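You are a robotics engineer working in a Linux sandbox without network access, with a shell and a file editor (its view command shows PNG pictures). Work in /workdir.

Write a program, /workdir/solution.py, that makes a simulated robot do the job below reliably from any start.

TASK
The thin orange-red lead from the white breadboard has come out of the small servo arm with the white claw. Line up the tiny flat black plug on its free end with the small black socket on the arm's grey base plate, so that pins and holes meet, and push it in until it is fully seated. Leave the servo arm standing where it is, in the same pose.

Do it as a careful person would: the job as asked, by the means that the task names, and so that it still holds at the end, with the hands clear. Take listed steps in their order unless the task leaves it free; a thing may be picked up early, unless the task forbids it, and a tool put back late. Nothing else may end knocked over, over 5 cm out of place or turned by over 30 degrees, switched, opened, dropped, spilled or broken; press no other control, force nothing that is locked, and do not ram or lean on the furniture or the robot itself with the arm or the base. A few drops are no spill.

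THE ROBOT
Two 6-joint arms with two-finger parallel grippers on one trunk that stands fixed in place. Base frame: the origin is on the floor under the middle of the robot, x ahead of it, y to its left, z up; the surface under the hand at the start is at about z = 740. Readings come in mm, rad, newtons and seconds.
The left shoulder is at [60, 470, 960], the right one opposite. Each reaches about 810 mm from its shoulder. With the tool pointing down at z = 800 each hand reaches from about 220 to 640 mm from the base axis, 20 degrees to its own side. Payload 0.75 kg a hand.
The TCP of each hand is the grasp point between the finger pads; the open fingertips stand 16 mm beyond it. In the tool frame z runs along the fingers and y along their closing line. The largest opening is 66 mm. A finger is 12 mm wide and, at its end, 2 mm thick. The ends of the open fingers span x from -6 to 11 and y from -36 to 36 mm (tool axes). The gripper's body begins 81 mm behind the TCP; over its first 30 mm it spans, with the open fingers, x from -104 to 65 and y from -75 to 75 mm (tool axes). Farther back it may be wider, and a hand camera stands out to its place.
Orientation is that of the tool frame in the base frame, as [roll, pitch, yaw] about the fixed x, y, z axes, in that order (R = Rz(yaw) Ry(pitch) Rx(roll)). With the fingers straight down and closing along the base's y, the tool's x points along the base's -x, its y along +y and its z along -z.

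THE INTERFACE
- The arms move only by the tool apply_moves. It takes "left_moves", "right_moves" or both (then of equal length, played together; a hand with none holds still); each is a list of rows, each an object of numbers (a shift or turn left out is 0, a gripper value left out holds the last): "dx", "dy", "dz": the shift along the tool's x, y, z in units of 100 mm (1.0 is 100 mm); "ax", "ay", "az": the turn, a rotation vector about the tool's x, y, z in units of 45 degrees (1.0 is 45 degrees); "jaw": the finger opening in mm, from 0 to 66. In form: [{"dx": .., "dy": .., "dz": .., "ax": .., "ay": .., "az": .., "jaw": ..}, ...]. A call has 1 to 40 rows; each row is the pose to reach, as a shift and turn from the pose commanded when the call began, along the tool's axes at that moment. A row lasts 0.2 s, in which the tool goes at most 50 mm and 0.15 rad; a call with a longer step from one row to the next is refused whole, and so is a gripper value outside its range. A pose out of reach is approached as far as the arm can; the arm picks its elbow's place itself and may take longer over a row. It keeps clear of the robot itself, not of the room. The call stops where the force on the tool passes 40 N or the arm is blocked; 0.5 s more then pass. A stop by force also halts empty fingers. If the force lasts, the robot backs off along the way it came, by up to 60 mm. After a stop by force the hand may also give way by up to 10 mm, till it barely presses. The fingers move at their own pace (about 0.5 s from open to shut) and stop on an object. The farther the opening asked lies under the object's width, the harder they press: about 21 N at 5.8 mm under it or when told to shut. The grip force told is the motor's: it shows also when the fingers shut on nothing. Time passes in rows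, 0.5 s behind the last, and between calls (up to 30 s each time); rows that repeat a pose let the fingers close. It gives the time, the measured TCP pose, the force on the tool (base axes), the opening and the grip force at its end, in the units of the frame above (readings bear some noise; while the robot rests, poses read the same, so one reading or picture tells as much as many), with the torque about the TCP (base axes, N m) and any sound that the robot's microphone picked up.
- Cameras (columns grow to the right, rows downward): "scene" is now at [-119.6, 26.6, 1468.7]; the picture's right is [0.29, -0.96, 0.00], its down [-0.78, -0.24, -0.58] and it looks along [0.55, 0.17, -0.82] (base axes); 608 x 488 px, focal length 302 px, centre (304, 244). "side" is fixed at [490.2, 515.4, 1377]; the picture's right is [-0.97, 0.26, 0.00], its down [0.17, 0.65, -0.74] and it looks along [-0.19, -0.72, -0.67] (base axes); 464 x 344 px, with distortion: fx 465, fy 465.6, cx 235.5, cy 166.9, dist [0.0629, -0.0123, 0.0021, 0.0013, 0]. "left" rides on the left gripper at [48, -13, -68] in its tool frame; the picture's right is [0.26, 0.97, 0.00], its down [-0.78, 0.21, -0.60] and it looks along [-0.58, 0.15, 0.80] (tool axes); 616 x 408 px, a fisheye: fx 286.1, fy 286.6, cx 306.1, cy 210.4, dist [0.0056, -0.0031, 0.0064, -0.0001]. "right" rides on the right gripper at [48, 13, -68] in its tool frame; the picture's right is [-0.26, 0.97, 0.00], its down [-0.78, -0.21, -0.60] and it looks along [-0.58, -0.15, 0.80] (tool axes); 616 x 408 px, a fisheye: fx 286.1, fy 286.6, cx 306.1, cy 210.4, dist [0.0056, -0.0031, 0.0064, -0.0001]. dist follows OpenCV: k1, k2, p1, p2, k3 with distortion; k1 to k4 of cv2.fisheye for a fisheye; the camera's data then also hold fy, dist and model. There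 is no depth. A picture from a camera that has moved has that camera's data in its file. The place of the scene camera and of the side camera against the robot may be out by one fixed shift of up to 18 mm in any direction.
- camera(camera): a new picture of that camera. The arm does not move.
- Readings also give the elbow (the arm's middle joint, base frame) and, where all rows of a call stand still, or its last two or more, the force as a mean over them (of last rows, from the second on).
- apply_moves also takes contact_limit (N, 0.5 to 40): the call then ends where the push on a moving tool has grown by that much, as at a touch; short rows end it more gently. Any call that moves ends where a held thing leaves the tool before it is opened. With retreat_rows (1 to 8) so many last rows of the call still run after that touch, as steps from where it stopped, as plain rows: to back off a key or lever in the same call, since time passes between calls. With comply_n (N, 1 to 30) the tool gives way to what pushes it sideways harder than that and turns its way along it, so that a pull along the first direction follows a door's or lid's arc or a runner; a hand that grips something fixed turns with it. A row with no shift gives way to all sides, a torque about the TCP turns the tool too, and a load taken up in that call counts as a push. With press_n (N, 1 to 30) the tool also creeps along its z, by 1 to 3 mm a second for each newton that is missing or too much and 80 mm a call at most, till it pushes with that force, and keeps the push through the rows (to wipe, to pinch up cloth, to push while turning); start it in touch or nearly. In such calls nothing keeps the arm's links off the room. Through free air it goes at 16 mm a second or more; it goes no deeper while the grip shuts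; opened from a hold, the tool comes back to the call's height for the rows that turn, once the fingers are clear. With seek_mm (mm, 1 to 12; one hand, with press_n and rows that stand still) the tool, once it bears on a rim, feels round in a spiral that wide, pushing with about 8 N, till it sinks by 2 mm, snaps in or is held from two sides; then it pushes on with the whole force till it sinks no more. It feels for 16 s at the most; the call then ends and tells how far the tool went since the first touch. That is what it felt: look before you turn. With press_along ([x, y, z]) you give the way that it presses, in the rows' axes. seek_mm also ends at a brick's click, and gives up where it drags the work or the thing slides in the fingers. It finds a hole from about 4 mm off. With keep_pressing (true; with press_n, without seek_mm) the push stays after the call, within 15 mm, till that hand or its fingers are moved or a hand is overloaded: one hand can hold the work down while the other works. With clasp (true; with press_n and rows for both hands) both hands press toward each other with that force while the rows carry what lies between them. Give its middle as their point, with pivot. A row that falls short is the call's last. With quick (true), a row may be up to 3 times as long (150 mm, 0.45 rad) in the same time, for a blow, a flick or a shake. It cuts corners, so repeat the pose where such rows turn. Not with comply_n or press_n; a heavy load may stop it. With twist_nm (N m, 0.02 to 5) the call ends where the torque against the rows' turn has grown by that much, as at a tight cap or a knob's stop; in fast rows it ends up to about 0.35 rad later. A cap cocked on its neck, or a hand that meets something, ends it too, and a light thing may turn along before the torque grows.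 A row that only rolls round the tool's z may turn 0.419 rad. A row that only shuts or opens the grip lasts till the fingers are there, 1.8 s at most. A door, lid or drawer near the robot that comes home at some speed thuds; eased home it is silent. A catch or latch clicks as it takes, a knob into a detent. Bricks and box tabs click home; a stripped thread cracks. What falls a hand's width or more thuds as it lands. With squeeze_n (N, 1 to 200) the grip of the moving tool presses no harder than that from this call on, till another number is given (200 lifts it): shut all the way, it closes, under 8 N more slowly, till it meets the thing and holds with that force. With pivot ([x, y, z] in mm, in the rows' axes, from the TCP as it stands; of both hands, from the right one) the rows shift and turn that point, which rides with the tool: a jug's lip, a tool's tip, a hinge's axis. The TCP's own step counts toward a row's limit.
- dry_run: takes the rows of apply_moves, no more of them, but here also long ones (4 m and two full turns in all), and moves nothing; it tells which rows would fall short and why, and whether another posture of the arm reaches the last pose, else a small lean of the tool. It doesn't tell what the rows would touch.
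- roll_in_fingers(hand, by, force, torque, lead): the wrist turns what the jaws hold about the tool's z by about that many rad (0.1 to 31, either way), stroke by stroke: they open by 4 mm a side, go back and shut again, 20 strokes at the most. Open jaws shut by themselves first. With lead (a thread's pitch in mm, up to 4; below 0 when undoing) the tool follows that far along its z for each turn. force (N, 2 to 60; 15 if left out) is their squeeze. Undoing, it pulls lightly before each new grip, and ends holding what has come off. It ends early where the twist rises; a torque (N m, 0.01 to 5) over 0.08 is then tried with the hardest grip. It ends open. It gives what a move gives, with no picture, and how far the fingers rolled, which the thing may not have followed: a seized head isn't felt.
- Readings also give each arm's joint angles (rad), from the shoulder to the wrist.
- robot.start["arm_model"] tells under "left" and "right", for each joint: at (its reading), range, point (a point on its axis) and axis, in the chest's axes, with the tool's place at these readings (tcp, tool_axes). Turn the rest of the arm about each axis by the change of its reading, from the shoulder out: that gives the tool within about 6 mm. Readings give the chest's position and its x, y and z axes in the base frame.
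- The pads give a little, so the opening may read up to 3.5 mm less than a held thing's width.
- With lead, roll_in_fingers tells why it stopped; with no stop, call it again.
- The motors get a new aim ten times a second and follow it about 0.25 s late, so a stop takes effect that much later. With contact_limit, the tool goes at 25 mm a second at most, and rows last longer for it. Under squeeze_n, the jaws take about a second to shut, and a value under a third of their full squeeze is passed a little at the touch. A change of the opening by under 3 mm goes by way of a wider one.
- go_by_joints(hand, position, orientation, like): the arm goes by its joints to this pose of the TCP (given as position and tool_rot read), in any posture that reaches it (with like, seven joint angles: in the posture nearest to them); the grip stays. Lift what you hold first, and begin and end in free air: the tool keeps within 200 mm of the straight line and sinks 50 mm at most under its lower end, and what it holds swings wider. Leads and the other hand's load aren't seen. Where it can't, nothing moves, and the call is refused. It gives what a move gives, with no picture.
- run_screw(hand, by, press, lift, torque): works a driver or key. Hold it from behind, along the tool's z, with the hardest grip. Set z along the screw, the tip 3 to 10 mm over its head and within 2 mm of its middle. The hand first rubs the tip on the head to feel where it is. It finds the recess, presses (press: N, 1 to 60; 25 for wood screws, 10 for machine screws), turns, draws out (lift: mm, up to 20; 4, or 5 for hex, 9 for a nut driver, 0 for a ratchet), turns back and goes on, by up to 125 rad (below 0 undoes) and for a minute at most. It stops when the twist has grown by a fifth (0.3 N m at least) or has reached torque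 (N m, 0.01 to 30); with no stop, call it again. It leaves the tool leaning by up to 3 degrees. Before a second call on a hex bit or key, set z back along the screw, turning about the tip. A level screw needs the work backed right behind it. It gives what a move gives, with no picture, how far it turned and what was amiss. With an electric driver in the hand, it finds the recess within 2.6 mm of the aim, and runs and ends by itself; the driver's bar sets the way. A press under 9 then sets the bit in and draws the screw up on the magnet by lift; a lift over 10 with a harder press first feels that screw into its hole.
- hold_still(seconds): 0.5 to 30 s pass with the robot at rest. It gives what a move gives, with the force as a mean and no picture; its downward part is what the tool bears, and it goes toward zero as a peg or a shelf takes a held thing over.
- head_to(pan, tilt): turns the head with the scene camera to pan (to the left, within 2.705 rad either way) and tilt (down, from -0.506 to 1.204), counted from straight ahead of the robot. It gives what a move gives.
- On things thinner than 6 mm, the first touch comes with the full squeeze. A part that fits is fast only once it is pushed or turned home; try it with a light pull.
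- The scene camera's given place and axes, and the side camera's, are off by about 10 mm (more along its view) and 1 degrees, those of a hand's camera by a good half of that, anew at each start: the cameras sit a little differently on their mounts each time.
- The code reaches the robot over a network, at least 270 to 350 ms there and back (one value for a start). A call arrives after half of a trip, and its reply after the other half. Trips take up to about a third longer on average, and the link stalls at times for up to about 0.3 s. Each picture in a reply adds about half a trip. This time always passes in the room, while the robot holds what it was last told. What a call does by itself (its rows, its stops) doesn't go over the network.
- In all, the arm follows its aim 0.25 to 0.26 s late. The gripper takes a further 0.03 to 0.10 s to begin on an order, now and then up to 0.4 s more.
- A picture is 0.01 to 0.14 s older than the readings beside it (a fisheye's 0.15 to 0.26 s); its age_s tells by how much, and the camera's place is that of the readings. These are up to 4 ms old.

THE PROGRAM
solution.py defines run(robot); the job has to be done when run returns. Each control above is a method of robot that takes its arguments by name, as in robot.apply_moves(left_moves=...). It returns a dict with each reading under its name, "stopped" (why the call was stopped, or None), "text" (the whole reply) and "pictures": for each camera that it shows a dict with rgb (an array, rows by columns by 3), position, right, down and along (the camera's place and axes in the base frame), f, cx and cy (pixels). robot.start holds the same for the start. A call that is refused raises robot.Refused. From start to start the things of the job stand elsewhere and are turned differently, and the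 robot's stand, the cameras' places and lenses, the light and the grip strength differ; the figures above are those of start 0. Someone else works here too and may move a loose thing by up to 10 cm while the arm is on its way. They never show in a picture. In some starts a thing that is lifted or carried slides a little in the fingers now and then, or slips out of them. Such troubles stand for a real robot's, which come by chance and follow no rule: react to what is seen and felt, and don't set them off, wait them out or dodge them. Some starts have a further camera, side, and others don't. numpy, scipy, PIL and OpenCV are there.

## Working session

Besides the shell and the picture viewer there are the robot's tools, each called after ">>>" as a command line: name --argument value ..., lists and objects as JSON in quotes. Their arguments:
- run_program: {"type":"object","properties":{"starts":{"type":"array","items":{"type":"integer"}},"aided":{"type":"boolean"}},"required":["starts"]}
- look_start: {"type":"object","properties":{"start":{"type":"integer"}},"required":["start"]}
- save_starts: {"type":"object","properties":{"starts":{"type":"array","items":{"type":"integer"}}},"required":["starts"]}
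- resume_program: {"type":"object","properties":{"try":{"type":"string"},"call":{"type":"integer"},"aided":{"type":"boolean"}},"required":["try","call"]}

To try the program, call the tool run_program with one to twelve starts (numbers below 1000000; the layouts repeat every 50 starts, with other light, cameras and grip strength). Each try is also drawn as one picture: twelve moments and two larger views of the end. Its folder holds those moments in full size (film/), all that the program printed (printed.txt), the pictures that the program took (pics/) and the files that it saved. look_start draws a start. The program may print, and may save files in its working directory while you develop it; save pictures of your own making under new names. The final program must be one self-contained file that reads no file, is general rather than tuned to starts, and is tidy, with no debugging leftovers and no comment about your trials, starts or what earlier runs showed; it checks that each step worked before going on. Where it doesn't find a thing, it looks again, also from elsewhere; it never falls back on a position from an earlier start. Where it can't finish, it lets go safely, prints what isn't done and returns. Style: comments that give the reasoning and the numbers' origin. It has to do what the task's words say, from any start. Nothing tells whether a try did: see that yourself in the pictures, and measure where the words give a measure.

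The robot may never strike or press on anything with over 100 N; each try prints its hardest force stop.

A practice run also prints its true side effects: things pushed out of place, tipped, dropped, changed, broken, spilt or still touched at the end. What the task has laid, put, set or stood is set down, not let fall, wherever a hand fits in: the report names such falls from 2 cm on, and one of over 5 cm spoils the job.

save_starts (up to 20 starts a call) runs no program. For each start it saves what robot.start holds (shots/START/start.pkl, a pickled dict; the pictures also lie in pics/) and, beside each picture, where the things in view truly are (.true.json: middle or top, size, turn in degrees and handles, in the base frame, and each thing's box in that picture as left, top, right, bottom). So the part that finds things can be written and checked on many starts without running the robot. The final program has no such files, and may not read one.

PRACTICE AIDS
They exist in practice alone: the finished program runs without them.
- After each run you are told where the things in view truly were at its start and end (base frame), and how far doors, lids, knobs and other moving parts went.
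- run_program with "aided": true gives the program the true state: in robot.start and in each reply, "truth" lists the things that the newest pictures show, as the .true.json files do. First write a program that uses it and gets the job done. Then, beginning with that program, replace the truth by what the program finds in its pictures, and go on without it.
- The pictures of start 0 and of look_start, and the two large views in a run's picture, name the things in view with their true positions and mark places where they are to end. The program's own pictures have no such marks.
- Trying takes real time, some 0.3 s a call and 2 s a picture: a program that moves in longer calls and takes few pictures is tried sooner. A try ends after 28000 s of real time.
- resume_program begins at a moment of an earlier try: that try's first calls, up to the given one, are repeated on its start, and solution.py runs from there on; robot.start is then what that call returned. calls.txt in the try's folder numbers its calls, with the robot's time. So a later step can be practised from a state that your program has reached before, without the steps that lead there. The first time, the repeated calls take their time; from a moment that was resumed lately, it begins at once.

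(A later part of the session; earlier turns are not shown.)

>>> run_program --starts '[613,614,615,616,618,619,621,622,623,624,653,656]' --aided true

```text
start 613: the program ran to its end; ended at 202 s after 95 calls; force stops 0; side effects: none; picture: runs/068_start613/film.png
truly, at the start (base frame, mm): servo lead rig plug middle [334.0, -57.0, 747.0], turned 102.0 degrees; servo claw rig middle [459.0, -60.0, 765.0], turned -50.0 degrees; claw finger middle [533.0, -179.0, 828.0], turned to 17.5 degrees (shut 0.0, open 35.0); claw boom middle [482.0, -102.0, 826.0], turned to -0.0 degrees (shut -25.0, open 50.0); claw wrist middle [518.0, -141.0, 815.0], turned to 0.0 degrees (shut -75.0, open 75.0); claw turntable middle [456.0, -62.0, 815.0], turned to -0.0 degrees (shut -75.0, open 75.0); claw thumb middle [563.0, -154.0, 828.0], turned to 17.5 degrees (shut 0.0, open 35.0); servo lead middle [536.0, 91.0, 766.0]; pan knob middle [524.0, 219.0, 769.0], turned to 0.0 degrees (shut -150.0, open 150.0); roll knob middle [544.0, 194.0, 769.0], turned to -0.0 degrees (shut -150.0, open 150.0); tilt knob middle [563.0, 169.0, 769.0], turned to -50.0 degrees (shut -150.0, open 150.0); claw knob middle [583.0, 144.0, 769.0], turned to 0.0 degrees (shut -150.0, open 150.0); knob board middle [572.0, 187.0, 760.0], turned -52.0 degrees
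truly, at the end (base frame, mm): servo lead rig plug middle [442.0, -7.0, 762.0], turned -52.0 degrees; servo claw rig middle [459.0, -60.0, 765.0], turned -50.0 degrees; stripboard middle [525.0, -695.0, 748.0], turned -84.0 degrees; crocodile clip middle [600.0, 262.0, 800.0], turned -142.0 degrees; roll wire middle [603.0, 266.0, 793.0]; claw finger middle [533.0, -179.0, 828.0], turned to 17.5 degrees (shut 0.0, open 35.0); pan wire middle [605.0, 265.0, 794.0]; pan knob middle [524.0, 219.0, 769.0], turned to 0.0 degrees (shut -150.0, open 150.0); claw wire middle [616.0, 244.0, 798.0]; roll knob middle [544.0, 194.0, 769.0], turned to 0.0 degrees (shut -150.0, open 150.0); claw wrist middle [518.0, -141.0, 815.0], turned to 0.0 degrees (shut -75.0, open 75.0); claw thumb middle [563.0, -154.0, 828.0], turned to 17.5 degrees (shut 0.0, open 35.0); pliers middle [607.0, -716.0, 748.0], turned -94.0 degrees; test cube middle [700.0, -435.0, 748.0], turned -78.0 degrees; weight disc middle [649.0, 263.0, 768.0], turned -102.0 degrees; tilt wire middle [649.0, 230.0, 801.0]
truly, parts that move: claw finger turns from 0 (shut) to 35 (open) degrees: 17.5 at the start, 17.5 to 17.5 on the way, 17.5 at the end; claw boom turns from -25 (shut) to 50 (open) degrees: -0 at the start, -0.1 to -0 on the way, -0.1 at the end; claw wrist turns from -75 (shut) to 75 (open) degrees: 0 at the start, 0 to 0 on the way, 0 at the end; claw turntable turns from -75 (shut) to 75 (open) degrees: -0 at the start, -0 to -0 on the way, -0 at the end; claw thumb turns from 0 (shut) to 35 (open) degrees: 17.5 at the start, 17.5 to 17.5 on the way, 17.5 at the end; pan knob turns from -150 (shut) to 150 (open) degrees: 0 at the start, 0 to 0 on the way, 0 at the end; roll knob turns from -150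 (shut) to 150 (open) degrees: -0 at the start, -0 to -0 on the way, 0 at the end; tilt knob turns from -150 (shut) to 150 (open) degrees: -50 at the start, -50 to -50 on the way, -50 at the end
stored s.pkl 29
[41] [335.8 -57.2 746.2] yaw 102 tilt 8 25 grip 6.0 right w3 lean -12 open 22
   wound 0.36 est 356
  [74] ['heard: snap']
ins 0 -1 0 [-0.  -0.2 -1.2  0.1 -0.1 -0. ] 2.0
END 95 202.0 TRUE [442.0, -7.0, 762.0] inrig [-51.5  21.   22. ] yaw -52.0 tilt 0

start 614: the program ran to its end; ended at 171 s after 90 calls; force stops 0; side effects: none; picture: runs/068_start614/film.png
truly, at the start (base frame, mm): servo lead rig plug middle [416.0, 80.0, 746.0], turned -91.0 degrees; servo claw rig middle [396.0, -113.0, 765.0], turned -87.0 degrees; claw boom middle [389.0, -160.0, 826.0], turned to -0.0 degrees (shut -25.0, open 50.0); claw finger middle [383.0, -252.0, 828.0], turned to 17.5 degrees (shut 0.0, open 35.0); claw wrist middle [394.0, -213.0, 815.0], turned to 0.0 degrees (shut -75.0, open 75.0); claw thumb middle [422.0, -251.0, 828.0], turned to 17.5 degrees (shut 0.0, open 35.0); claw turntable middle [392.0, -113.0, 815.0], turned to -0.0 degrees (shut -75.0, open 75.0); pan knob middle [524.0, 269.0, 769.0], turned to 0.0 degrees (shut -150.0, open 150.0); roll knob middle [544.0, 244.0, 769.0], turned to -0.0 degrees (shut -150.0, open 150.0); knob board middle [572.0, 237.0, 760.0], turned -52.0 degrees; servo lead middle [610.0, 184.0, 758.0]; crocodile clip middle [600.0, 312.0, 800.0], turned -142.0 degrees; claw wire middle [616.0, 294.0, 798.0]; roll wire middle [603.0, 316.0, 793.0]; pan wire middle [605.0, 315.0, 794.0]; crocodile clip middle [659.0, 238.0, 793.0], turned -142.0 degrees
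truly, at the end (base frame, mm): servo lead rig plug middle [415.0, -60.0, 762.0], turned -87.0 degrees; servo claw rig middle [396.0, -113.0, 765.0], turned -87.0 degrees; claw finger middle [383.0, -252.0, 828.0], turned to 17.5 degrees (shut 0.0, open 35.0); claw thumb middle [422.0, -251.0, 828.0], turned to 17.5 degrees (shut 0.0, open 35.0); claw wrist middle [394.0, -213.0, 815.0], turned to 0.0 degrees (shut -75.0, open 75.0); crocodile clip middle [600.0, 312.0, 800.0], turned -142.0 degrees; roll wire middle [603.0, 316.0, 793.0]; pan wire middle [605.0, 315.0, 794.0]; stripboard middle [525.0, -645.0, 748.0], turned -84.0 degrees; claw wire middle [616.0, 294.0, 798.0]; claw boom middle [389.0, -160.0, 826.0], turned to -0.1 degrees (shut -25.0, open 50.0); tilt wire middle [649.0, 280.0, 801.0]; pliers middle [607.0, -666.0, 748.0], turned -94.0 degrees; weight disc middle [649.0, 313.0, 768.0], turned -102.0 degrees; knob board middle [572.0, 237.0, 760.0], turned -52.0 degrees; breadboard middle [684.0, 321.0, 806.0], turned -142.0 degrees
truly, parts that move: claw boom turns from -25 (shut) to 50 (open) degrees: -0 at the start, -0.1 to -0 on the way, -0.1 at the end; claw finger turns from 0 (shut) to 35 (open) degrees: 17.5 at the start, 17.5 to 17.5 on the way, 17.5 at the end; claw wrist turns from -75 (shut) to 75 (open) degrees: 0 at the start, 0 to 0 on the way, 0 at the end; claw thumb turns from 0 (shut) to 35 (open) degrees: 17.5 at the start, 17.5 to 17.5 on the way, 17.5 at the end; claw turntable turns from -75 (shut) to 75 (open) degrees: -0 at the start, -0 to -0 on the way, 0 at the end; pan knob turns from -150 (shut) to 150 (open) degrees: 0 at the start, 0 to 0 on the way, 0 at the end; roll knob turns from -150 (shut) to 150 (open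) degrees: -0 at the start, -0 to -0 on the way, -0 at the end; tilt knob turns from -150 (shut) to 150 (open) degrees: -50 at the start, -50 to -50 on the way, -50 at the end
stored s.pkl 29
[39] [406.7  82.  746.8] yaw -91 tilt 1 42 grip 0.4 left w12 lean 28 open 20
   wound 0.00 est 435
  [68] ['heard: snap']
ins 0 1 0 [ 0.6  0.4 -0.2 -0.   0.1 -0.1] 11.2
END 90 170.4 TRUE [415.0, -60.0, 762.0] inrig [-51.9  21.7  22. ] yaw -87.0 tilt 0

start 615: the program ran to its end; ended at 285 s after 164 calls; force stops 0; side effects: none; picture: runs/068_start615/film.png
truly, at the start (base frame, mm): servo lead rig plug middle [320.0, 96.0, 746.0], turned -55.0 degrees; servo claw rig middle [473.0, -77.0, 765.0], turned -105.0 degrees; claw finger middle [418.0, -206.0, 828.0], turned to 17.5 degrees (shut 0.0, open 35.0); claw boom middle [452.0, -120.0, 826.0], turned to -0.0 degrees (shut -25.0, open 50.0); claw wrist middle [441.0, -172.0, 815.0], turned to 0.0 degrees (shut -75.0, open 75.0); claw thumb middle [457.0, -216.0, 828.0], turned to 17.5 degrees (shut 0.0, open 35.0); claw turntable middle [470.0, -76.0, 815.0], turned to -0.0 degrees (shut -75.0, open 75.0); servo lead middle [526.0, 222.0, 765.0]; pan knob middle [524.0, 319.0, 769.0], turned to 0.0 degrees (shut -150.0, open 150.0); knob board middle [572.0, 287.0, 760.0], turned -52.0 degrees; crocodile clip middle [600.0, 362.0, 800.0], turned -142.0 degrees; claw wire middle [616.0, 344.0, 798.0]; roll wire middle [603.0, 366.0, 793.0]; pan wire middle [605.0, 365.0, 794.0]; crocodile clip middle [658.0, 288.0, 793.0], turned -142.0 degrees; tilt wire middle [649.0, 330.0, 801.0]
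truly, at the end (base frame, mm): servo lead rig plug middle [504.0, -29.0, 762.0], turned -108.0 degrees; servo claw rig middle [472.0, -75.0, 765.0], turned -103.0 degrees; stripboard middle [525.0, -595.0, 748.0], turned -84.0 degrees; crocodile clip middle [600.0, 362.0, 800.0], turned -142.0 degrees; claw finger middle [422.0, -206.0, 827.0], turned to 17.5 degrees (shut 0.0, open 35.0); claw thumb middle [460.0, -215.0, 827.0], turned to 17.5 degrees (shut 0.0, open 35.0); claw wrist middle [444.0, -171.0, 814.0], turned to 0.2 degrees (shut -75.0, open 75.0); pliers middle [607.0, -615.0, 748.0], turned -94.0 degrees; knob board middle [572.0, 287.0, 760.0], turned -52.0 degrees; weight disc middle [648.0, 363.0, 768.0], turned -102.0 degrees; breadboard middle [684.0, 371.0, 806.0], turned -142.0 degrees; crocodile clip middle [658.0, 288.0, 793.0], turned -142.0 degrees; claw boom middle [452.0, -118.0, 826.0], turned to -0.6 degrees (shut -25.0, open 50.0); fibreboard base plate middle [682.0, 451.0, 742.0], turned -113.0 degrees; test cube middle [700.0, -335.0, 748.0], turned -78.0 degrees; screw dish middle [730.0, -410.0, 753.0], turned -90.0 degrees
truly, parts that move: claw finger turns from 0 (shut) to 35 (open) degrees: 17.5 at the start, 17.5 to 17.5 on the way, 17.5 at the end; claw boom turns from -25 (shut) to 50 (open) degrees: -0 at the start, -0.6 to -0 on the way, -0.6 at the end; claw wrist turns from -75 (shut) to 75 (open) degrees: 0 at the start, 0 to 0.2 on the way, 0.2 at the end; claw thumb turns from 0 (shut) to 35 (open) degrees: 17.5 at the start, 17.5 to 17.5 on the way, 17.5 at the end; claw turntable turns from -75 (shut) to 75 (open) degrees: -0 at the start, -0.8 to 1.9 on the way, -0.1 at the end; pan knob turns from -150 (shut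) to 150 (open) degrees: 0 at the start, 0 to 0 on the way, 0 at the end; tilt knob turns from -150 (shut) to 150 (open) degrees: -50 at the start, -50 to -50 on the way, -50 at the end; roll knob turns from -150 (shut) to 150 (open) degrees: -0 at the start, -0 to -0 on the way, -0 at the end
stored s.pkl 30
[40] [319.1  95.3 745.7] yaw -54 tilt 34 26 grip 4.7 left w3 lean -15 open 19
   wound 0.00 est 421
[58] held like this, the plug cannot be brought to the socket @seat_for<plug_in<attempt<run
[81] [319.6  97.  746.6] yaw -46 tilt 35 22 grip 5.3 left w3 lean -17 open 19
   wound 0.00 est 421
  [142] ['heard: snap']
ins -5 6 0 [ 0.9 -0.9  3.  -1.   0.7 -0.3] 2.4
END 164 284.9 TRUE [504.0, -29.0, 762.0] inrig [-52.   20.8  22. ] yaw -108.0 tilt 0

start 616: the program ran to its end; ended at 217 s after 95 calls; force stops 0; side effects: none; picture: runs/068_start616/film.png
truly, at the start (base frame, mm): servo lead rig plug middle [416.0, 111.0, 746.0], turned -100.0 degrees; servo claw rig middle [386.0, -99.0, 765.0], turned 29.0 degrees; claw turntable middle [388.0, -102.0, 815.0], turned to -0.0 degrees (shut -75.0, open 75.0); claw boom middle [431.0, -84.0, 826.0], turned to -0.0 degrees (shut -25.0, open 50.0); claw wrist middle [476.0, -55.0, 815.0], turned to 0.0 degrees (shut -75.0, open 75.0); claw thumb middle [497.0, -14.0, 828.0], turned to 17.5 degrees (shut 0.0, open 35.0); claw finger middle [516.0, -48.0, 828.0], turned to 17.5 degrees (shut 0.0, open 35.0); pan knob middle [524.0, 219.0, 769.0], turned to 0.0 degrees (shut -150.0, open 150.0); roll knob middle [544.0, 194.0, 769.0], turned to -0.0 degrees (shut -150.0, open 150.0); crocodile clip middle [600.0, 262.0, 800.0], turned -142.0 degrees; knob board middle [572.0, 187.0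, 760.0], turned -52.0 degrees; roll wire middle [603.0, 266.0, 793.0]; pan wire middle [605.0, 265.0, 794.0]; claw wire middle [616.0, 244.0, 798.0]; tilt wire middle [649.0, 230.0, 801.0]; servo lead middle [616.0, 160.0, 759.0]
truly, at the end (base frame, mm): servo lead rig plug middle [330.0, -106.0, 762.0], turned 23.0 degrees; servo claw rig middle [386.0, -99.0, 765.0], turned 30.0 degrees; crocodile clip middle [580.0, 242.0, 800.0], turned -155.0 degrees; stripboard middle [525.0, -695.0, 748.0], turned -84.0 degrees; pan wire middle [586.0, 244.0, 794.0]; claw wire middle [592.0, 222.0, 798.0]; roll knob middle [510.0, 188.0, 769.0], turned to -0.0 degrees (shut -150.0, open 150.0); claw turntable middle [388.0, -102.0, 815.0], turned to 0.0 degrees (shut -75.0, open 75.0); test cube middle [700.0, -435.0, 748.0], turned -78.0 degrees; pliers middle [607.0, -716.0, 748.0], turned -94.0 degrees; weight disc middle [649.0, 263.0, 768.0], turned -102.0 degrees; tilt wire middle [621.0, 200.0, 801.0]; tilt knob middle [524.0, 160.0, 769.0], turned to -50.0 degrees (shut -150.0, open 150.0); claw boom middle [431.0, -84.0, 826.0], turned to -0.1 degrees (shut -25.0, open 50.0); fibreboard base plate middle [682.0, 350.0, 742.0], turned -113.0 degrees; knob board middle [537.0, 176.0, 760.0], turned -64.0 degrees
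truly, parts that move: claw turntable turns from -75 (shut) to 75 (open) degrees: -0 at the start, -0 to -0 on the way, 0 at the end; claw boom turns from -25 (shut) to 50 (open) degrees: -0 at the start, -0.1 to -0 on the way, -0.1 at the end; claw wrist turns from -75 (shut) to 75 (open) degrees: 0 at the start, 0 to 0 on the way, 0 at the end; claw thumb turns from 0 (shut) to 35 (open) degrees: 17.5 at the start, 17.5 to 17.5 on the way, 17.5 at the end; claw finger turns from 0 (shut) to 35 (open) degrees: 17.5 at the start, 17.5 to 17.5 on the way, 17.5 at the end; pan knob turns from -150 (shut) to 150 (open) degrees: 0 at the start, 0 to 0 on the way, -0 at the end; roll knob turns from -150 (shut) to 150 (open) degrees: -0 at the start, -0 to -0 on the way, -0 at the end; claw knob turns from -150 (shut) to 150 (open) degrees: 0 at the start, 0 to 0 on the way, -0 at the end
stored s.pkl 30
[40] [417.  107.2 745.1] yaw -100 tilt 1 46 grip 4.1 right w3 lean 48 open 17
   wound 0.00 est 495
socket [0.8 1.3 1. ] [ 0.3 -0.5  0.2] 0.5
  [74] ['heard: snap']
ins 0 -1 0 [ 0.3  0.3 -0.7  0.  -0.2  0.1] 2.2
The socket lies at the end of the lead's reach, so the breadboard may have been drawn along.
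END 95 216.8 TRUE [330.0, -106.0, 762.0] inrig [-52.   21.9  22. ] yaw 23.0 tilt 0

start 618: the program ran to its end; ended at 221 s after 123 calls; force stops 0; side effects: none; picture: runs/068_start618/film.png
truly, at the start (base frame, mm): servo claw rig middle [484.0, -141.0, 765.0], turned -49.0 degrees; claw turntable middle [481.0, -143.0, 815.0], turned to -0.0 degrees (shut -75.0, open 75.0); claw boom middle [507.0, -182.0, 826.0], turned to -0.0 degrees (shut -25.0, open 50.0); claw wrist middle [545.0, -221.0, 815.0], turned to 0.0 degrees (shut -75.0, open 75.0); claw finger middle [559.0, -259.0, 828.0], turned to 17.5 degrees (shut 0.0, open 35.0); claw thumb middle [589.0, -233.0, 828.0], turned to 17.5 degrees (shut 0.0, open 35.0)
truly, at the end (base frame, mm): servo lead rig plug middle [466.0, -88.0, 762.0], turned -46.0 degrees; servo claw rig middle [484.0, -141.0, 765.0], turned -49.0 degrees; claw finger middle [559.0, -259.0, 828.0], turned to 17.5 degrees (shut 0.0, open 35.0); claw wrist middle [545.0, -221.0, 814.0], turned to 0.2 degrees (shut -75.0, open 75.0); stripboard middle [575.0, -645.0, 748.0], turned -84.0 degrees; claw boom middle [507.0, -182.0, 826.0], turned to -0.4 degrees (shut -25.0, open 50.0); claw thumb middle [589.0, -233.0, 828.0], turned to 17.5 degrees (shut 0.0, open 35.0); crocodile clip middle [649.0, 313.0, 800.0], turned -144.0 degrees; roll wire middle [653.0, 315.0, 793.0]; pan wire middle [654.0, 315.0, 794.0]; claw wire middle [665.0, 294.0, 798.0]; claw turntable middle [481.0, -143.0, 815.0], turned to -0.0 degrees (shut -75.0, open 75.0); knob board middle [622.0, 237.0, 760.0], turned -52.0 degrees; pliers middle [657.0, -665.0, 748.0], turned -94.0 degrees; tilt wire middle [698.0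, 279.0, 802.0]; weight disc middle [699.0, 313.0, 768.0], turned -102.0 degrees
truly, parts that move: claw turntable turns from -75 (shut) to 75 (open) degrees: -0 at the start, -0 to -0 on the way, -0 at the end; claw boom turns from -25 (shut) to 50 (open) degrees: -0 at the start, -0.4 to -0 on the way, -0.4 at the end; claw wrist turns from -75 (shut) to 75 (open) degrees: 0 at the start, 0 to 0.2 on the way, 0.2 at the end; claw finger turns from 0 (shut) to 35 (open) degrees: 17.5 at the start, 17.5 to 17.5 on the way, 17.5 at the end; claw thumb turns from 0 (shut) to 35 (open) degrees: 17.5 at the start, 17.5 to 17.5 on the way, 17.5 at the end; pan knob turns from -150 (shut) to 150 (open) degrees: 0 at the start, 0 to 0 on the way, 0 at the end; tilt knob turns from -150 (shut) to 150 (open) degrees: -50 at the start, -50 to -50 on the way, -50 at the end; claw knob turns from -150 (shut) to 150 (open) degrees: 0 at the start, 0 to 0 on the way, 0 at the end
stored s.pkl 29
[39] [486.   34.1 747.3] yaw -27 tilt 2 46 grip 2.9 left w12 lean 38 open 28
   wound 0.06 est 475
  [101] ['heard: snap']
ins 0 -1 5 [-0.9 -0.3  0.6  0.  -4.9  0. ] 11.4
END 123 221.2 TRUE [466.0, -88.0, 762.0] inrig [-51.8  21.2  22. ] yaw -46.0 tilt 0

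start 619: the program ran to its end; ended at 282 s after 130 calls; force stops 0; side effects: none; picture: runs/068_start619/film.png
truly, at the start (base frame, mm): servo lead rig plug middle [457.0, 115.0, 746.0], turned 85.0 degrees; servo claw rig middle [405.0, -70.0, 765.0], turned -175.0 degrees; claw boom middle [358.0, -65.0, 826.0], turned to -0.0 degrees (shut -25.0, open 50.0); claw thumb middle [269.0, -102.0, 828.0], turned to 17.5 degrees (shut 0.0, open 35.0); claw finger middle [265.0, -62.0, 828.0], turned to 17.5 degrees (shut 0.0, open 35.0); claw wrist middle [305.0, -72.0, 815.0], turned to 0.0 degrees (shut -75.0, open 75.0); claw turntable middle [405.0, -66.0, 815.0], turned to -0.0 degrees (shut -75.0, open 75.0); pan knob middle [524.0, 269.0, 769.0], turned to 0.0 degrees (shut -150.0, open 150.0); roll knob middle [544.0, 244.0, 769.0], turned to -0.0 degrees (shut -150.0, open 150.0); tilt knob middle [563.0, 219.0, 769.0], turned to -50.0 degrees (shut -150.0, open 150.0); knob board middle [572.0, 237.0, 760.0], turned -52.0 degrees; crocodile clip middle [600.0, 312.0, 800.0], turned -142.0 degrees; claw wire middle [616.0, 294.0, 798.0]; roll wire middle [603.0, 316.0, 793.0]; pan wire middle [605.0, 315.0, 794.0]
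truly, at the end (base frame, mm): servo lead rig plug middle [459.0, -87.0, 762.0], turned -175.0 degrees; servo claw rig middle [405.0, -70.0, 765.0], turned -175.0 degrees; crocodile clip middle [600.0, 312.0, 800.0], turned -142.0 degrees; stripboard middle [525.0, -645.0, 748.0], turned -84.0 degrees; pan knob middle [524.0, 269.0, 769.0], turned to 0.0 degrees (shut -150.0, open 150.0); roll wire middle [603.0, 316.0, 793.0]; pan wire middle [605.0, 315.0, 794.0]; roll knob middle [544.0, 244.0, 769.0], turned to -0.0 degrees (shut -150.0, open 150.0); pliers middle [607.0, -666.0, 748.0], turned -94.0 degrees; weight disc middle [649.0, 313.0, 768.0], turned -102.0 degrees; tilt knob middle [563.0, 219.0, 769.0], turned to -50.0 degrees (shut -150.0, open 150.0); knob board middle [572.0, 237.0, 760.0], turned -52.0 degrees; breadboard middle [684.0, 321.0, 806.0], turned -142.0 degrees; fibreboard base plate middle [682.0, 400.0, 742.0], turned -113.0 degrees; claw knob middle [583.0, 194.0, 769.0], turned to 0.0 degrees (shut -150.0, open 150.0); test cube middle [700.0, -385.0, 748.0], turned -78.0 degrees
truly, parts that move: claw boom turns from -25 (shut) to 50 (open) degrees: -0 at the start, -0.1 to -0 on the way, -0.1 at the end; claw thumb turns from 0 (shut) to 35 (open) degrees: 17.5 at the start, 17.5 to 17.5 on the way, 17.5 at the end; claw finger turns from 0 (shut) to 35 (open) degrees: 17.5 at the start, 17.5 to 17.5 on the way, 17.5 at the end; claw wrist turns from -75 (shut) to 75 (open) degrees: 0 at the start, 0 to 0 on the way, 0 at the end; claw turntable turns from -75 (shut) to 75 (open) degrees: -0 at the start, -0 to -0 on the way, -0 at the end; pan knob turns from -150 (shut) to 150 (open) degrees: 0 at the start, 0 to 0 on the way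, 0 at the end; roll knob turns from -150 (shut) to 150 (open) degrees: -0 at the start, -0 to -0 on the way, -0 at the end; tilt knob turns from -150 (shut) to 150 (open) degrees: -50 at the start, -50 to -50 on the way, -50 at the end
stored s.pkl 30
[40] [455.  116.4 745.8] yaw 85 tilt 0 46 grip 5.1 right w3 lean 39 open 19
   wound 0.00 est 460
aim [0. 0. 0.] 1.0
lead 1.1 1.0
dragged 3.86 left [-40.6   6.1] 50.0
[76] [404.2 103.1 746. ] yaw 119 tilt 2 42 grip 0.8 right w3 lean 42 open 11
   wound 0.00 est 460
  [109] ['heard: snap']
ins 0 0 0 [ 0.2  0.2  0.   0.3 -0.   0.1] 2.1
END 130 281.7 TRUE [459.0, -87.0, 762.0] inrig [-52.3  21.6  22. ] yaw -175.0 tilt 0

start 621: the program ran to its end; ended at 208 s after 102 calls; force stops 0; side effects: none; picture: runs/068_start621/film.png
truly, at the start (base frame, mm): servo lead rig plug middle [386.0, 103.0, 746.0], turned 165.0 degrees; servo claw rig middle [362.0, 3.0, 765.0], turned 154.0 degrees; claw turntable middle [364.0, 6.0, 815.0], turned to -0.0 degrees (shut -75.0, open 75.0); claw boom middle [324.0, 31.0, 826.0], turned to -0.0 degrees (shut -25.0, open 50.0); claw wrist middle [274.0, 52.0, 815.0], turned to 0.0 degrees (shut -75.0, open 75.0); claw thumb middle [228.0, 45.0, 828.0], turned to 17.5 degrees (shut 0.0, open 35.0); claw finger middle [245.0, 80.0, 828.0], turned to 17.5 degrees (shut 0.0, open 35.0); pan knob middle [524.0, 269.0, 769.0], turned to 0.0 degrees (shut -150.0, open 150.0); roll knob middle [544.0, 244.0, 769.0], turned to -0.0 degrees (shut -150.0, open 150.0); crocodile clip middle [600.0, 312.0, 800.0], turned -142.0 degrees; tilt knob middle [563.0, 219.0, 769.0], turned to -50.0 degrees (shut -150.0, open 150.0); roll wire middle [603.0, 316.0, 793.0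]; pan wire middle [605.0, 315.0, 794.0]; claw wire middle [616.0, 294.0, 798.0]; knob board middle [572.0, 237.0, 760.0], turned -52.0 degrees; tilt wire middle [649.0, 280.0, 801.0]
truly, at the end (base frame, mm): servo lead rig plug middle [399.0, -36.0, 762.0], turned 151.0 degrees; servo claw rig middle [360.0, 5.0, 765.0], turned 156.0 degrees; crocodile clip middle [600.0, 312.0, 800.0], turned -142.0 degrees; stripboard middle [525.0, -645.0, 748.0], turned -84.0 degrees; pliers middle [607.0, -666.0, 748.0], turned -94.0 degrees; weight disc middle [648.0, 313.0, 768.0], turned -102.0 degrees; knob board middle [572.0, 237.0, 760.0], turned -52.0 degrees; breadboard middle [684.0, 321.0, 806.0], turned -142.0 degrees; fibreboard base plate middle [682.0, 400.0, 742.0], turned -113.0 degrees; test cube middle [700.0, -385.0, 748.0], turned -78.0 degrees; crocodile clip middle [658.0, 238.0, 793.0], turned -142.0 degrees; screw dish middle [730.0, -460.0, 753.0], turned -90.0 degrees; claw finger middle [241.0, 80.0, 828.0], turned to 17.5 degrees (shut 0.0, open 35.0)
truly, parts that move: claw turntable turns from -75 (shut) to 75 (open) degrees: -0 at the start, -0 to -0 on the way, 0 at the end; claw boom turns from -25 (shut) to 50 (open) degrees: -0 at the start, -0.3 to -0 on the way, -0.3 at the end; claw wrist turns from -75 (shut) to 75 (open) degrees: 0 at the start, 0 to 0.1 on the way, 0.1 at the end; claw thumb turns from 0 (shut) to 35 (open) degrees: 17.5 at the start, 17.5 to 17.5 on the way, 17.5 at the end; claw finger turns from 0 (shut) to 35 (open) degrees: 17.5 at the start, 17.5 to 17.5 on the way, 17.5 at the end; pan knob turns from -150 (shut) to 150 (open) degrees: 0 at the start, 0 to 0 on the way, 0 at the end; roll knob turns from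 -150 (shut) to 150 (open) degrees: -0 at the start, -0 to -0 on the way, -0 at the end; tilt knob turns from -150 (shut) to 150 (open) degrees: -50 at the start, -50 to -50 on the way, -50 at the end
stored s.pkl 30
[40] [381.7 101.6 745. ] yaw 164 tilt 1 46 grip 4.6 left w3 lean 48 open 11
   wound 0.60 est 455
slack 1.79
socket [ 0.7 -0.7  0.4] [0.2 0.1 0. ] 0.52
  [81] ['heard: snap']
ins 2.5 -0.7 0 [-0.1  3.1 -0.7  0.2  0.1  0.1] 2.1
END 102 207.6 TRUE [399.0, -36.0, 762.0] inrig [-52.3  21.6  22. ] yaw 151.0 tilt 0

start 622: the program ran to its end; ended at 204 s after 93 calls; force stops 0; side effects: none; picture: runs/068_start622/film.png
truly, at the start (base frame, mm): servo lead rig plug middle [357.0, 163.0, 746.0], turned 88.0 degrees; servo claw rig middle [421.0, -49.0, 765.0], turned -164.0 degrees; claw finger middle [282.0, -68.0, 828.0], turned to 17.5 degrees (shut 0.0, open 35.0); claw thumb middle [293.0, -106.0, 828.0], turned to 17.5 degrees (shut 0.0, open 35.0); claw wrist middle [323.0, -70.0, 815.0], turned to 0.0 degrees (shut -75.0, open 75.0); claw boom middle [374.0, -53.0, 826.0], turned to -0.0 degrees (shut -25.0, open 50.0); claw turntable middle [420.0, -46.0, 815.0], turned to -0.0 degrees (shut -75.0, open 75.0); servo lead middle [563.0, 193.0, 764.0]; knob board middle [572.0, 237.0, 760.0], turned -52.0 degrees; crocodile clip middle [600.0, 312.0, 800.0], turned -142.0 degrees; claw wire middle [616.0, 294.0, 798.0]; roll wire middle [603.0, 316.0, 793.0]; pan wire middle [605.0, 315.0, 794.0]; tilt wire middle [649.0, 280.0, 801.0]; crocodile clip middle [659.0, 238.0, 793.0], turned -142.0 degrees; weight disc middle [649.0, 313.0, 768.0], turned -102.0 degrees
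truly, at the end (base frame, mm): servo lead rig plug middle [477.0, -55.0, 762.0], turned -169.0 degrees; servo claw rig middle [421.0, -49.0, 765.0], turned -164.0 degrees; stripboard middle [525.0, -645.0, 748.0], turned -84.0 degrees; pliers middle [607.0, -666.0, 748.0], turned -94.0 degrees; weight disc middle [649.0, 313.0, 768.0], turned -102.0 degrees; knob board middle [572.0, 237.0, 760.0], turned -52.0 degrees; breadboard middle [684.0, 321.0, 806.0], turned -142.0 degrees; fibreboard base plate middle [682.0, 401.0, 742.0], turned -113.0 degrees; claw thumb middle [293.0, -106.0, 828.0], turned to 17.5 degrees (shut 0.0, open 35.0); test cube middle [700.0, -385.0, 748.0], turned -78.0 degrees; screw dish middle [730.0, -460.0, 753.0], turned -90.0 degrees; claw wrist middle [323.0, -70.0, 815.0], turned to 0.0 degrees (shut -75.0, open 75.0); claw finger middle [282.0, -68.0, 828.0], turned to 17.5 degrees (shut 0.0, open 35.0)
truly, parts that move: claw finger turns from 0 (shut) to 35 (open) degrees: 17.5 at the start, 17.5 to 17.5 on the way, 17.5 at the end; claw thumb turns from 0 (shut) to 35 (open) degrees: 17.5 at the start, 17.5 to 17.5 on the way, 17.5 at the end; claw wrist turns from -75 (shut) to 75 (open) degrees: 0 at the start, 0 to 0 on the way, 0 at the end; claw boom turns from -25 (shut) to 50 (open) degrees: -0 at the start, -0.1 to -0 on the way, -0.1 at the end; claw turntable turns from -75 (shut) to 75 (open) degrees: -0 at the start, -0 to -0 on the way, 0 at the end; claw knob turns from -150 (shut) to 150 (open) degrees: 0 at the start, 0 to 0 on the way, 0 at the end; pan knob turns from -150 (shut) to 150 (open) degrees: 0 at the start, 0 to 0 on the way, 0 at the end; roll knob turns from -150 (shut) to 150 (open) degrees: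 -0 at the start, -0 to -0 on the way, -0 at the end
stored s.pkl 31
[41] [358.9 162.7 745.7] yaw 88 tilt 1 46 grip 2.9 left w3 lean 48 open 14
   wound 0.06 est 427
  [71] ['heard: snap']
ins 0 0 0 [ 0.5 -0.  -0.7 -0.1 -0.1 -0.1] 2.2
END 93 203.4 TRUE [477.0, -55.0, 762.0] inrig [-52.2  21.2  22. ] yaw -169.0 tilt 0

start 623: the program ran to its end; ended at 273 s after 133 calls; force stops 0; side effects: none; picture: runs/068_start623/film.png
truly, at the start (base frame, mm): servo lead rig plug middle [529.0, -12.0, 746.0], turned -73.0 degrees; servo claw rig middle [406.0, -9.0, 765.0], turned 70.0 degrees; claw thumb middle [434.0, 128.0, 828.0], turned to 17.5 degrees (shut 0.0, open 35.0); claw finger middle [471.0, 115.0, 828.0], turned to 17.5 degrees (shut 0.0, open 35.0); claw wrist middle [446.0, 83.0, 815.0], turned to 0.0 degrees (shut -75.0, open 75.0); claw boom middle [430.0, 32.0, 826.0], turned to -0.0 degrees (shut -25.0, open 50.0); claw turntable middle [409.0, -10.0, 815.0], turned to -0.0 degrees (shut -75.0, open 75.0); knob board middle [572.0, 187.0, 760.0], turned -52.0 degrees; crocodile clip middle [600.0, 262.0, 800.0], turned -142.0 degrees; roll wire middle [603.0, 266.0, 793.0]; pan wire middle [605.0, 265.0, 794.0]; claw wire middle [616.0, 244.0, 798.0]; tilt wire middle [649.0, 230.0, 801.0]; crocodile clip middle [658.0, 188.0, 793.0], turned -142.0 degrees; timer chip middle [663.0, 259.0, 804.0], turned -142.0 degrees; weight disc middle [648.0, 263.0, 768.0], turned -102.0 degrees
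truly, at the end (base frame, mm): servo lead rig plug middle [369.0, -51.0, 762.0], turned 65.0 degrees; servo claw rig middle [406.0, -9.0, 765.0], turned 70.0 degrees; stripboard middle [525.0, -695.0, 748.0], turned -84.0 degrees; crocodile clip middle [600.0, 262.0, 800.0], turned -142.0 degrees; roll wire middle [603.0, 266.0, 793.0]; pan wire middle [605.0, 265.0, 794.0]; pan knob middle [524.0, 219.0, 769.0], turned to 0.0 degrees (shut -150.0, open 150.0); claw wire middle [616.0, 244.0, 798.0]; claw thumb middle [434.0, 128.0, 827.0], turned to 17.5 degrees (shut 0.0, open 35.0); roll knob middle [544.0, 194.0, 769.0], turned to -0.0 degrees (shut -150.0, open 150.0); timer chip middle [663.0, 259.0, 804.0], turned -142.0 degrees; pliers middle [607.0, -715.0, 748.0], turned -94.0 degrees; claw finger middle [471.0, 115.0, 827.0], turned to 17.5 degrees (shut 0.0, open 35.0); test cube middle [700.0, -435.0, 748.0], turned -78.0 degrees; weight disc middle [648.0, 263.0, 768.0], turned -102.0 degrees; tilt wire middle [649.0, 230.0, 801.0]
truly, parts that move: claw thumb turns from 0 (shut) to 35 (open) degrees: 17.5 at the start, 17.5 to 17.5 on the way, 17.5 at the end; claw finger turns from 0 (shut) to 35 (open) degrees: 17.5 at the start, 17.5 to 17.5 on the way, 17.5 at the end; claw wrist turns from -75 (shut) to 75 (open) degrees: 0 at the start, 0 to 0.2 on the way, 0.2 at the end; claw boom turns from -25 (shut) to 50 (open) degrees: -0 at the start, -0.4 to -0 on the way, -0.4 at the end; claw turntable turns from -75 (shut) to 75 (open) degrees: -0 at the start, -0 to 0.2 on the way, 0.2 at the end; pan knob turns from -150 (shut) to 150 (open) degrees: 0 at the start, 0 to 0 on the way, 0 at the end; roll knob turns from -150 (shut) to 150 (open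) degrees: -0 at the start, -0 to -0 on the way, -0 at the end; tilt knob turns from -150 (shut) to 150 (open) degrees: -50 at the start, -50 to -50 on the way, -50 at the end
stored s.pkl 30
[41] [529.2  -8.6 745.9] yaw -75 tilt 1 46 grip 4.8 right w3 lean -22 open 19
   wound 0.00 est 434
  [112] ['heard: snap']
ins 0 -1 5 [ 0.5 -1.6 -0.8 -5.2 -0.1  0.1] 1.9
END 133 272.3 TRUE [369.0, -51.0, 762.0] inrig [-52.1  20.4  22. ] yaw 65.0 tilt 0

start 624: the program ran to its end; ended at 298 s after 135 calls; force stops 0; side effects: none; picture: runs/068_start624/film.png
truly, at the start (base frame, mm): servo lead rig plug middle [456.0, 176.0, 746.0], turned 36.0 degrees; servo claw rig middle [432.0, -114.0, 765.0], turned -159.0 degrees; pan knob middle [474.0, 319.0, 769.0], turned to 0.0 degrees (shut -150.0, open 150.0); roll knob middle [494.0, 294.0, 769.0], turned to -0.0 degrees (shut -150.0, open 150.0); tilt knob middle [513.0, 269.0, 769.0], turned to -50.0 degrees (shut -150.0, open 150.0); crocodile clip middle [550.0, 362.0, 800.0], turned -142.0 degrees; claw knob middle [533.0, 244.0, 769.0], turned to 0.0 degrees (shut -150.0, open 150.0); claw wire middle [566.0, 344.0, 798.0]; claw finger middle [295.0, -145.0, 828.0], turned to 17.5 degrees (shut 0.0, open 35.0); roll wire middle [553.0, 366.0, 793.0]; pan wire middle [555.0, 365.0, 794.0]; knob board middle [522.0, 287.0, 760.0], turned -52.0 degrees; claw thumb middle [309.0, -182.0, 828.0], turned to 17.5 degrees (shut 0.0, open 35.0); tilt wire middle [599.0, 330.0, 801.0]; crocodile clip middle [609.0, 288.0, 793.0], turned -142.0 degrees; claw wrist middle [336.0, -144.0, 815.0], turned to 0.0 degrees (shut -75.0, open 75.0)
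truly, at the end (base frame, mm): servo lead rig plug middle [488.0, -115.0, 762.0], turned -160.0 degrees; servo claw rig middle [432.0, -114.0, 765.0], turned -159.0 degrees; crocodile clip middle [550.0, 362.0, 800.0], turned -142.0 degrees; stripboard middle [475.0, -595.0, 748.0], turned -84.0 degrees; pliers middle [557.0, -616.0, 748.0], turned -94.0 degrees; claw thumb middle [309.0, -182.0, 828.0], turned to 17.5 degrees (shut 0.0, open 35.0); weight disc middle [599.0, 363.0, 768.0], turned -102.0 degrees; breadboard middle [634.0, 371.0, 806.0], turned -142.0 degrees; knob board middle [522.0, 287.0, 760.0], turned -52.0 degrees; fibreboard base plate middle [632.0, 450.0, 742.0], turned -113.0 degrees; crocodile clip middle [608.0, 288.0, 793.0], turned -142.0 degrees; claw finger middle [295.0, -145.0, 828.0], turned to 17.5 degrees (shut 0.0, open 35.0); claw wrist middle [336.0, -144.0, 815.0], turned to 0.0 degrees (shut -75.0, open 75.0); claw boom middle [385.0, -122.0, 826.0], turned to -0.1 degrees (shut -25.0, open 50.0); screw dish middle [680.0, -410.0, 753.0], turned -90.0 degrees; claw turntable middle [431.0, -111.0, 815.0], turned to -0.0 degrees (shut -75.0, open 75.0)
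truly, parts that move: pan knob turns from -150 (shut) to 150 (open) degrees: 0 at the start, 0 to 0 on the way, 0 at the end; roll knob turns from -150 (shut) to 150 (open) degrees: -0 at the start, -0 to -0 on the way, -0 at the end; tilt knob turns from -150 (shut) to 150 (open) degrees: -50 at the start, -50 to -50 on the way, -50 at the end; claw knob turns from -150 (shut) to 150 (open) degrees: 0 at the start, 0 to 0 on the way, 0 at the end; claw finger turns from 0 (shut) to 35 (open) degrees: 17.5 at the start, 17.5 to 17.5 on the way, 17.5 at the end; claw thumb turns from 0 (shut) to 35 (open) degrees: 17.5 at the start, 17.5 to 17.5 on the way, 17.5 at the end; claw wrist turns from -75 (shut) to 75 (open) degrees: 0 at the start, 0 to 0 on the way, 0 at the end; claw boom turns from -25 (shut) to 50 (open) degrees: -0 at the start, -0.1 to -0 on the way, -0.1 at the end
stored s.pkl 33
[43] [459.5 172.6 746.5] yaw 36 tilt 1 46 grip none
aim [ 1. -1.  0.] 1.0
lead 1.3 1.0
dragged 5.32 left [ -10.2 -137.7] 50.0
[79] [425.3  29.8 745.9] yaw 124 tilt 4 46 grip 0.7 right w3 lean 43 open 14
   wound 0.00 est 499
  [113] ['heard: snap']
ins 0 -1 0 [-0.2  0.2 -0.7  0.1 -0.   0.1] 2.2
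The socket lies at the end of the lead's reach, so the breadboard may have been drawn along.
END 135 298.3 TRUE [488.0, -115.0, 762.0] inrig [-51.9  21.   22. ] yaw -160.0 tilt 0

start 653: the program ran to its end; ended at 299 s after 135 calls; force stops 0; side effects: none; picture: runs/068_start653/film.png
truly, at the start (base frame, mm): servo lead rig plug middle [422.0, -70.0, 746.0], turned 41.0 degrees; servo claw rig middle [468.0, -194.0, 765.0], turned 42.0 degrees; claw thumb middle [559.0, -87.0, 828.0], turned to 17.5 degrees (shut 0.0, open 35.0); claw boom middle [509.0, -170.0, 826.0], turned to -0.0 degrees (shut -25.0, open 50.0); servo lead middle [543.0, 103.0, 766.0]; claw wrist middle [547.0, -132.0, 815.0], turned to 0.0 degrees (shut -75.0, open 75.0); claw turntable middle [470.0, -197.0, 815.0], turned to -0.0 degrees (shut -75.0, open 75.0); claw finger middle [585.0, -117.0, 828.0], turned to 17.5 degrees (shut 0.0, open 35.0); tilt knob middle [563.0, 169.0, 769.0], turned to -50.0 degrees (shut -150.0, open 150.0); roll knob middle [544.0, 194.0, 769.0], turned to -0.0 degrees (shut -150.0, open 150.0); pan knob middle [524.0, 219.0, 769.0], turned to 0.0 degrees (shut -150.0, open 150.0); knob board middle [572.0, 187.0, 760.0], turned -52.0 degrees; crocodile clip middle [600.0, 262.0, 800.0], turned -142.0 degrees; claw wire middle [616.0, 244.0, 798.0]; crocodile clip middle [658.0, 188.0, 793.0], turned -142.0 degrees; roll wire middle [603.0, 266.0, 793.0]
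truly, at the end (base frame, mm): servo lead rig plug middle [415.0, -213.0, 762.0], turned 35.0 degrees; servo claw rig middle [468.0, -194.0, 765.0], turned 42.0 degrees; claw turntable middle [470.0, -197.0, 815.0], turned to 0.0 degrees (shut -75.0, open 75.0); pan knob middle [504.0, 216.0, 769.0], turned to -0.0 degrees (shut -150.0, open 150.0); stripboard middle [525.0, -695.0, 748.0], turned -84.0 degrees; claw boom middle [509.0, -170.0, 826.0], turned to -0.1 degrees (shut -25.0, open 50.0); crocodile clip middle [590.0, 230.0, 801.0], turned -161.0 degrees; roll wire middle [594.0, 233.0, 794.0]; pan wire middle [596.0, 231.0, 795.0]; roll knob middle [514.0, 186.0, 769.0], turned to -0.0 degrees (shut -150.0, open 150.0); claw wire middle [599.0, 209.0, 799.0]; test cube middle [700.0, -435.0, 748.0], turned -78.0 degrees; pliers middle [607.0, -715.0, 748.0], turned -94.0 degrees; weight disc middle [648.0, 263.0, 768.0], turned -102.0 degrees; fibreboard base plate middle [682.0, 351.0, 742.0], turned -113.0 degrees; tilt knob middle [525.0, 156.0, 769.0], turned to -50.0 degrees (shut -150.0, open 150.0)
truly, parts that move: claw thumb turns from 0 (shut) to 35 (open) degrees: 17.5 at the start, 17.5 to 17.5 on the way, 17.5 at the end; claw boom turns from -25 (shut) to 50 (open) degrees: -0 at the start, -0.1 to -0 on the way, -0.1 at the end; claw wrist turns from -75 (shut) to 75 (open) degrees: 0 at the start, 0 to 0 on the way, 0 at the end; claw turntable turns from -75 (shut) to 75 (open) degrees: -0 at the start, -0 to -0 on the way, 0 at the end; claw finger turns from 0 (shut) to 35 (open) degrees: 17.5 at the start, 17.5 to 17.5 on the way, 17.5 at the end; tilt knob turns from -150 (shut) to 150 (open) degrees: -50 at the start, -50 to -50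 on the way, -50 at the end; roll knob turns from -150 (shut) to 150 (open) degrees: -0 at the start, -0 to -0 on the way, -0 at the end; pan knob turns from -150 (shut) to 150 (open) degrees: 0 at the start, 0 to 0 on the way, -0 at the end
stored s.pkl 32
[42] [416.5 -71.1 746.6] yaw 41 tilt 1 46 grip 7.0 right w12 lean 41 open 40
   wound 0.00 est 529
aim [-1. -1.  0.] 1.0
lead 0.5 1.0
dragged 5.76 left [-86.6  82.6] -0.0
[79] [327.2  10.2 745.7] yaw 10 tilt 0 43 grip 2.3 right w3 lean 48 open 11
   wound 0.00 est 529
socket [0.1 0.1 0.3] [ 0.1 -0.1  0.7] 0.53
  [114] ['heard: snap']
ins 0 0 0 [-0.3  0.3  0.4 -0.1  0.3 -0.1] 2.1
The socket lies at the end of the lead's reach, so the breadboard may have been drawn along.
END 135 298.9 TRUE [415.0, -213.0, 762.0] inrig [-52.1  21.3  22. ] yaw 35.0 tilt 0

start 656: the program ran to its end; ended at 192 s after 93 calls; force stops 0; side effects: none; picture: runs/068_start656/film.png
truly, at the start (base frame, mm): servo lead rig plug middle [341.0, 33.0, 746.0], turned 133.0 degrees; servo claw rig middle [475.0, -115.0, 765.0], turned -103.0 degrees; claw finger middle [424.0, -246.0, 828.0], turned to 17.5 degrees (shut 0.0, open 35.0); claw boom middle [455.0, -158.0, 826.0], turned to -0.0 degrees (shut -25.0, open 50.0); claw wrist middle [446.0, -211.0, 815.0], turned to 0.0 degrees (shut -75.0, open 75.0); claw thumb middle [463.0, -255.0, 828.0], turned to 17.5 degrees (shut 0.0, open 35.0); claw turntable middle [471.0, -114.0, 815.0], turned to -0.0 degrees (shut -75.0, open 75.0); servo lead middle [554.0, 120.0, 766.0]; knob board middle [572.0, 187.0, 760.0], turned -52.0 degrees; crocodile clip middle [600.0, 262.0, 800.0], turned -142.0 degrees; claw wire middle [616.0, 244.0, 798.0]; roll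 wire middle [603.0, 266.0, 793.0]; pan wire middle [605.0, 265.0, 794.0]; tilt wire middle [649.0, 230.0, 801.0]; crocodile clip middle [659.0, 188.0, 793.0], turned -142.0 degrees; timer chip middle [663.0, 259.0, 804.0], turned -142.0 degrees
truly, at the end (base frame, mm): servo lead rig plug middle [507.0, -69.0, 762.0], turned -108.0 degrees; servo claw rig middle [475.0, -115.0, 765.0], turned -103.0 degrees; claw finger middle [424.0, -246.0, 828.0], turned to 17.5 degrees (shut 0.0, open 35.0); claw thumb middle [463.0, -255.0, 828.0], turned to 17.5 degrees (shut 0.0, open 35.0); claw wrist middle [446.0, -211.0, 815.0], turned to 0.0 degrees (shut -75.0, open 75.0); crocodile clip middle [600.0, 262.0, 800.0], turned -142.0 degrees; claw boom middle [455.0, -158.0, 826.0], turned to -0.1 degrees (shut -25.0, open 50.0); roll wire middle [603.0, 266.0, 793.0]; pan wire middle [605.0, 265.0, 794.0]; stripboard middle [525.0, -695.0, 748.0], turned -84.0 degrees; claw wire middle [616.0, 244.0, 798.0]; timer chip middle [663.0, 259.0, 804.0], turned -142.0 degrees; test cube middle [700.0, -435.0, 748.0], turned -78.0 degrees; pliers middle [607.0, -716.0, 748.0], turned -94.0 degrees; claw turntable middle [471.0, -114.0, 815.0], turned to -0.0 degrees (shut -75.0, open 75.0); weight disc middle [649.0, 263.0, 768.0], turned -102.0 degrees
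truly, parts that move: claw finger turns from 0 (shut) to 35 (open) degrees: 17.5 at the start, 17.5 to 17.5 on the way, 17.5 at the end; claw boom turns from -25 (shut) to 50 (open) degrees: -0 at the start, -0.1 to -0 on the way, -0.1 at the end; claw wrist turns from -75 (shut) to 75 (open) degrees: 0 at the start, 0 to 0 on the way, 0 at the end; claw thumb turns from 0 (shut) to 35 (open) degrees: 17.5 at the start, 17.5 to 17.5 on the way, 17.5 at the end; claw turntable turns from -75 (shut) to 75 (open) degrees: -0 at the start, -0 to -0 on the way, -0 at the end; claw knob turns from -150 (shut) to 150 (open) degrees: 0 at the start, 0 to 0 on the way, -0 at the end; tilt knob turns from -150 (shut) to 150 (open) degrees: -50 at the start, -50 to -50 on the way, -50 at the end; pan knob turns from -150 (shut) to 150 (open) degrees: 0 at the start, 0 to 0 on the way, 0 at the end
stored s.pkl 33
[43] [335.9  31.8 745.7] yaw 132 tilt 1 46 grip 3.6 left w3 lean 49 open 11
   wound 0.00 est 367
  [71] ['heard: snap']
ins 0 3 0 [ 0.1 -1.   0.1 -0.2  0.2 -0.2] 2.2
END 93 191.8 TRUE [507.0, -69.0, 762.0] inrig [-52.   20.8  22. ] yaw -108.0 tilt 0
```

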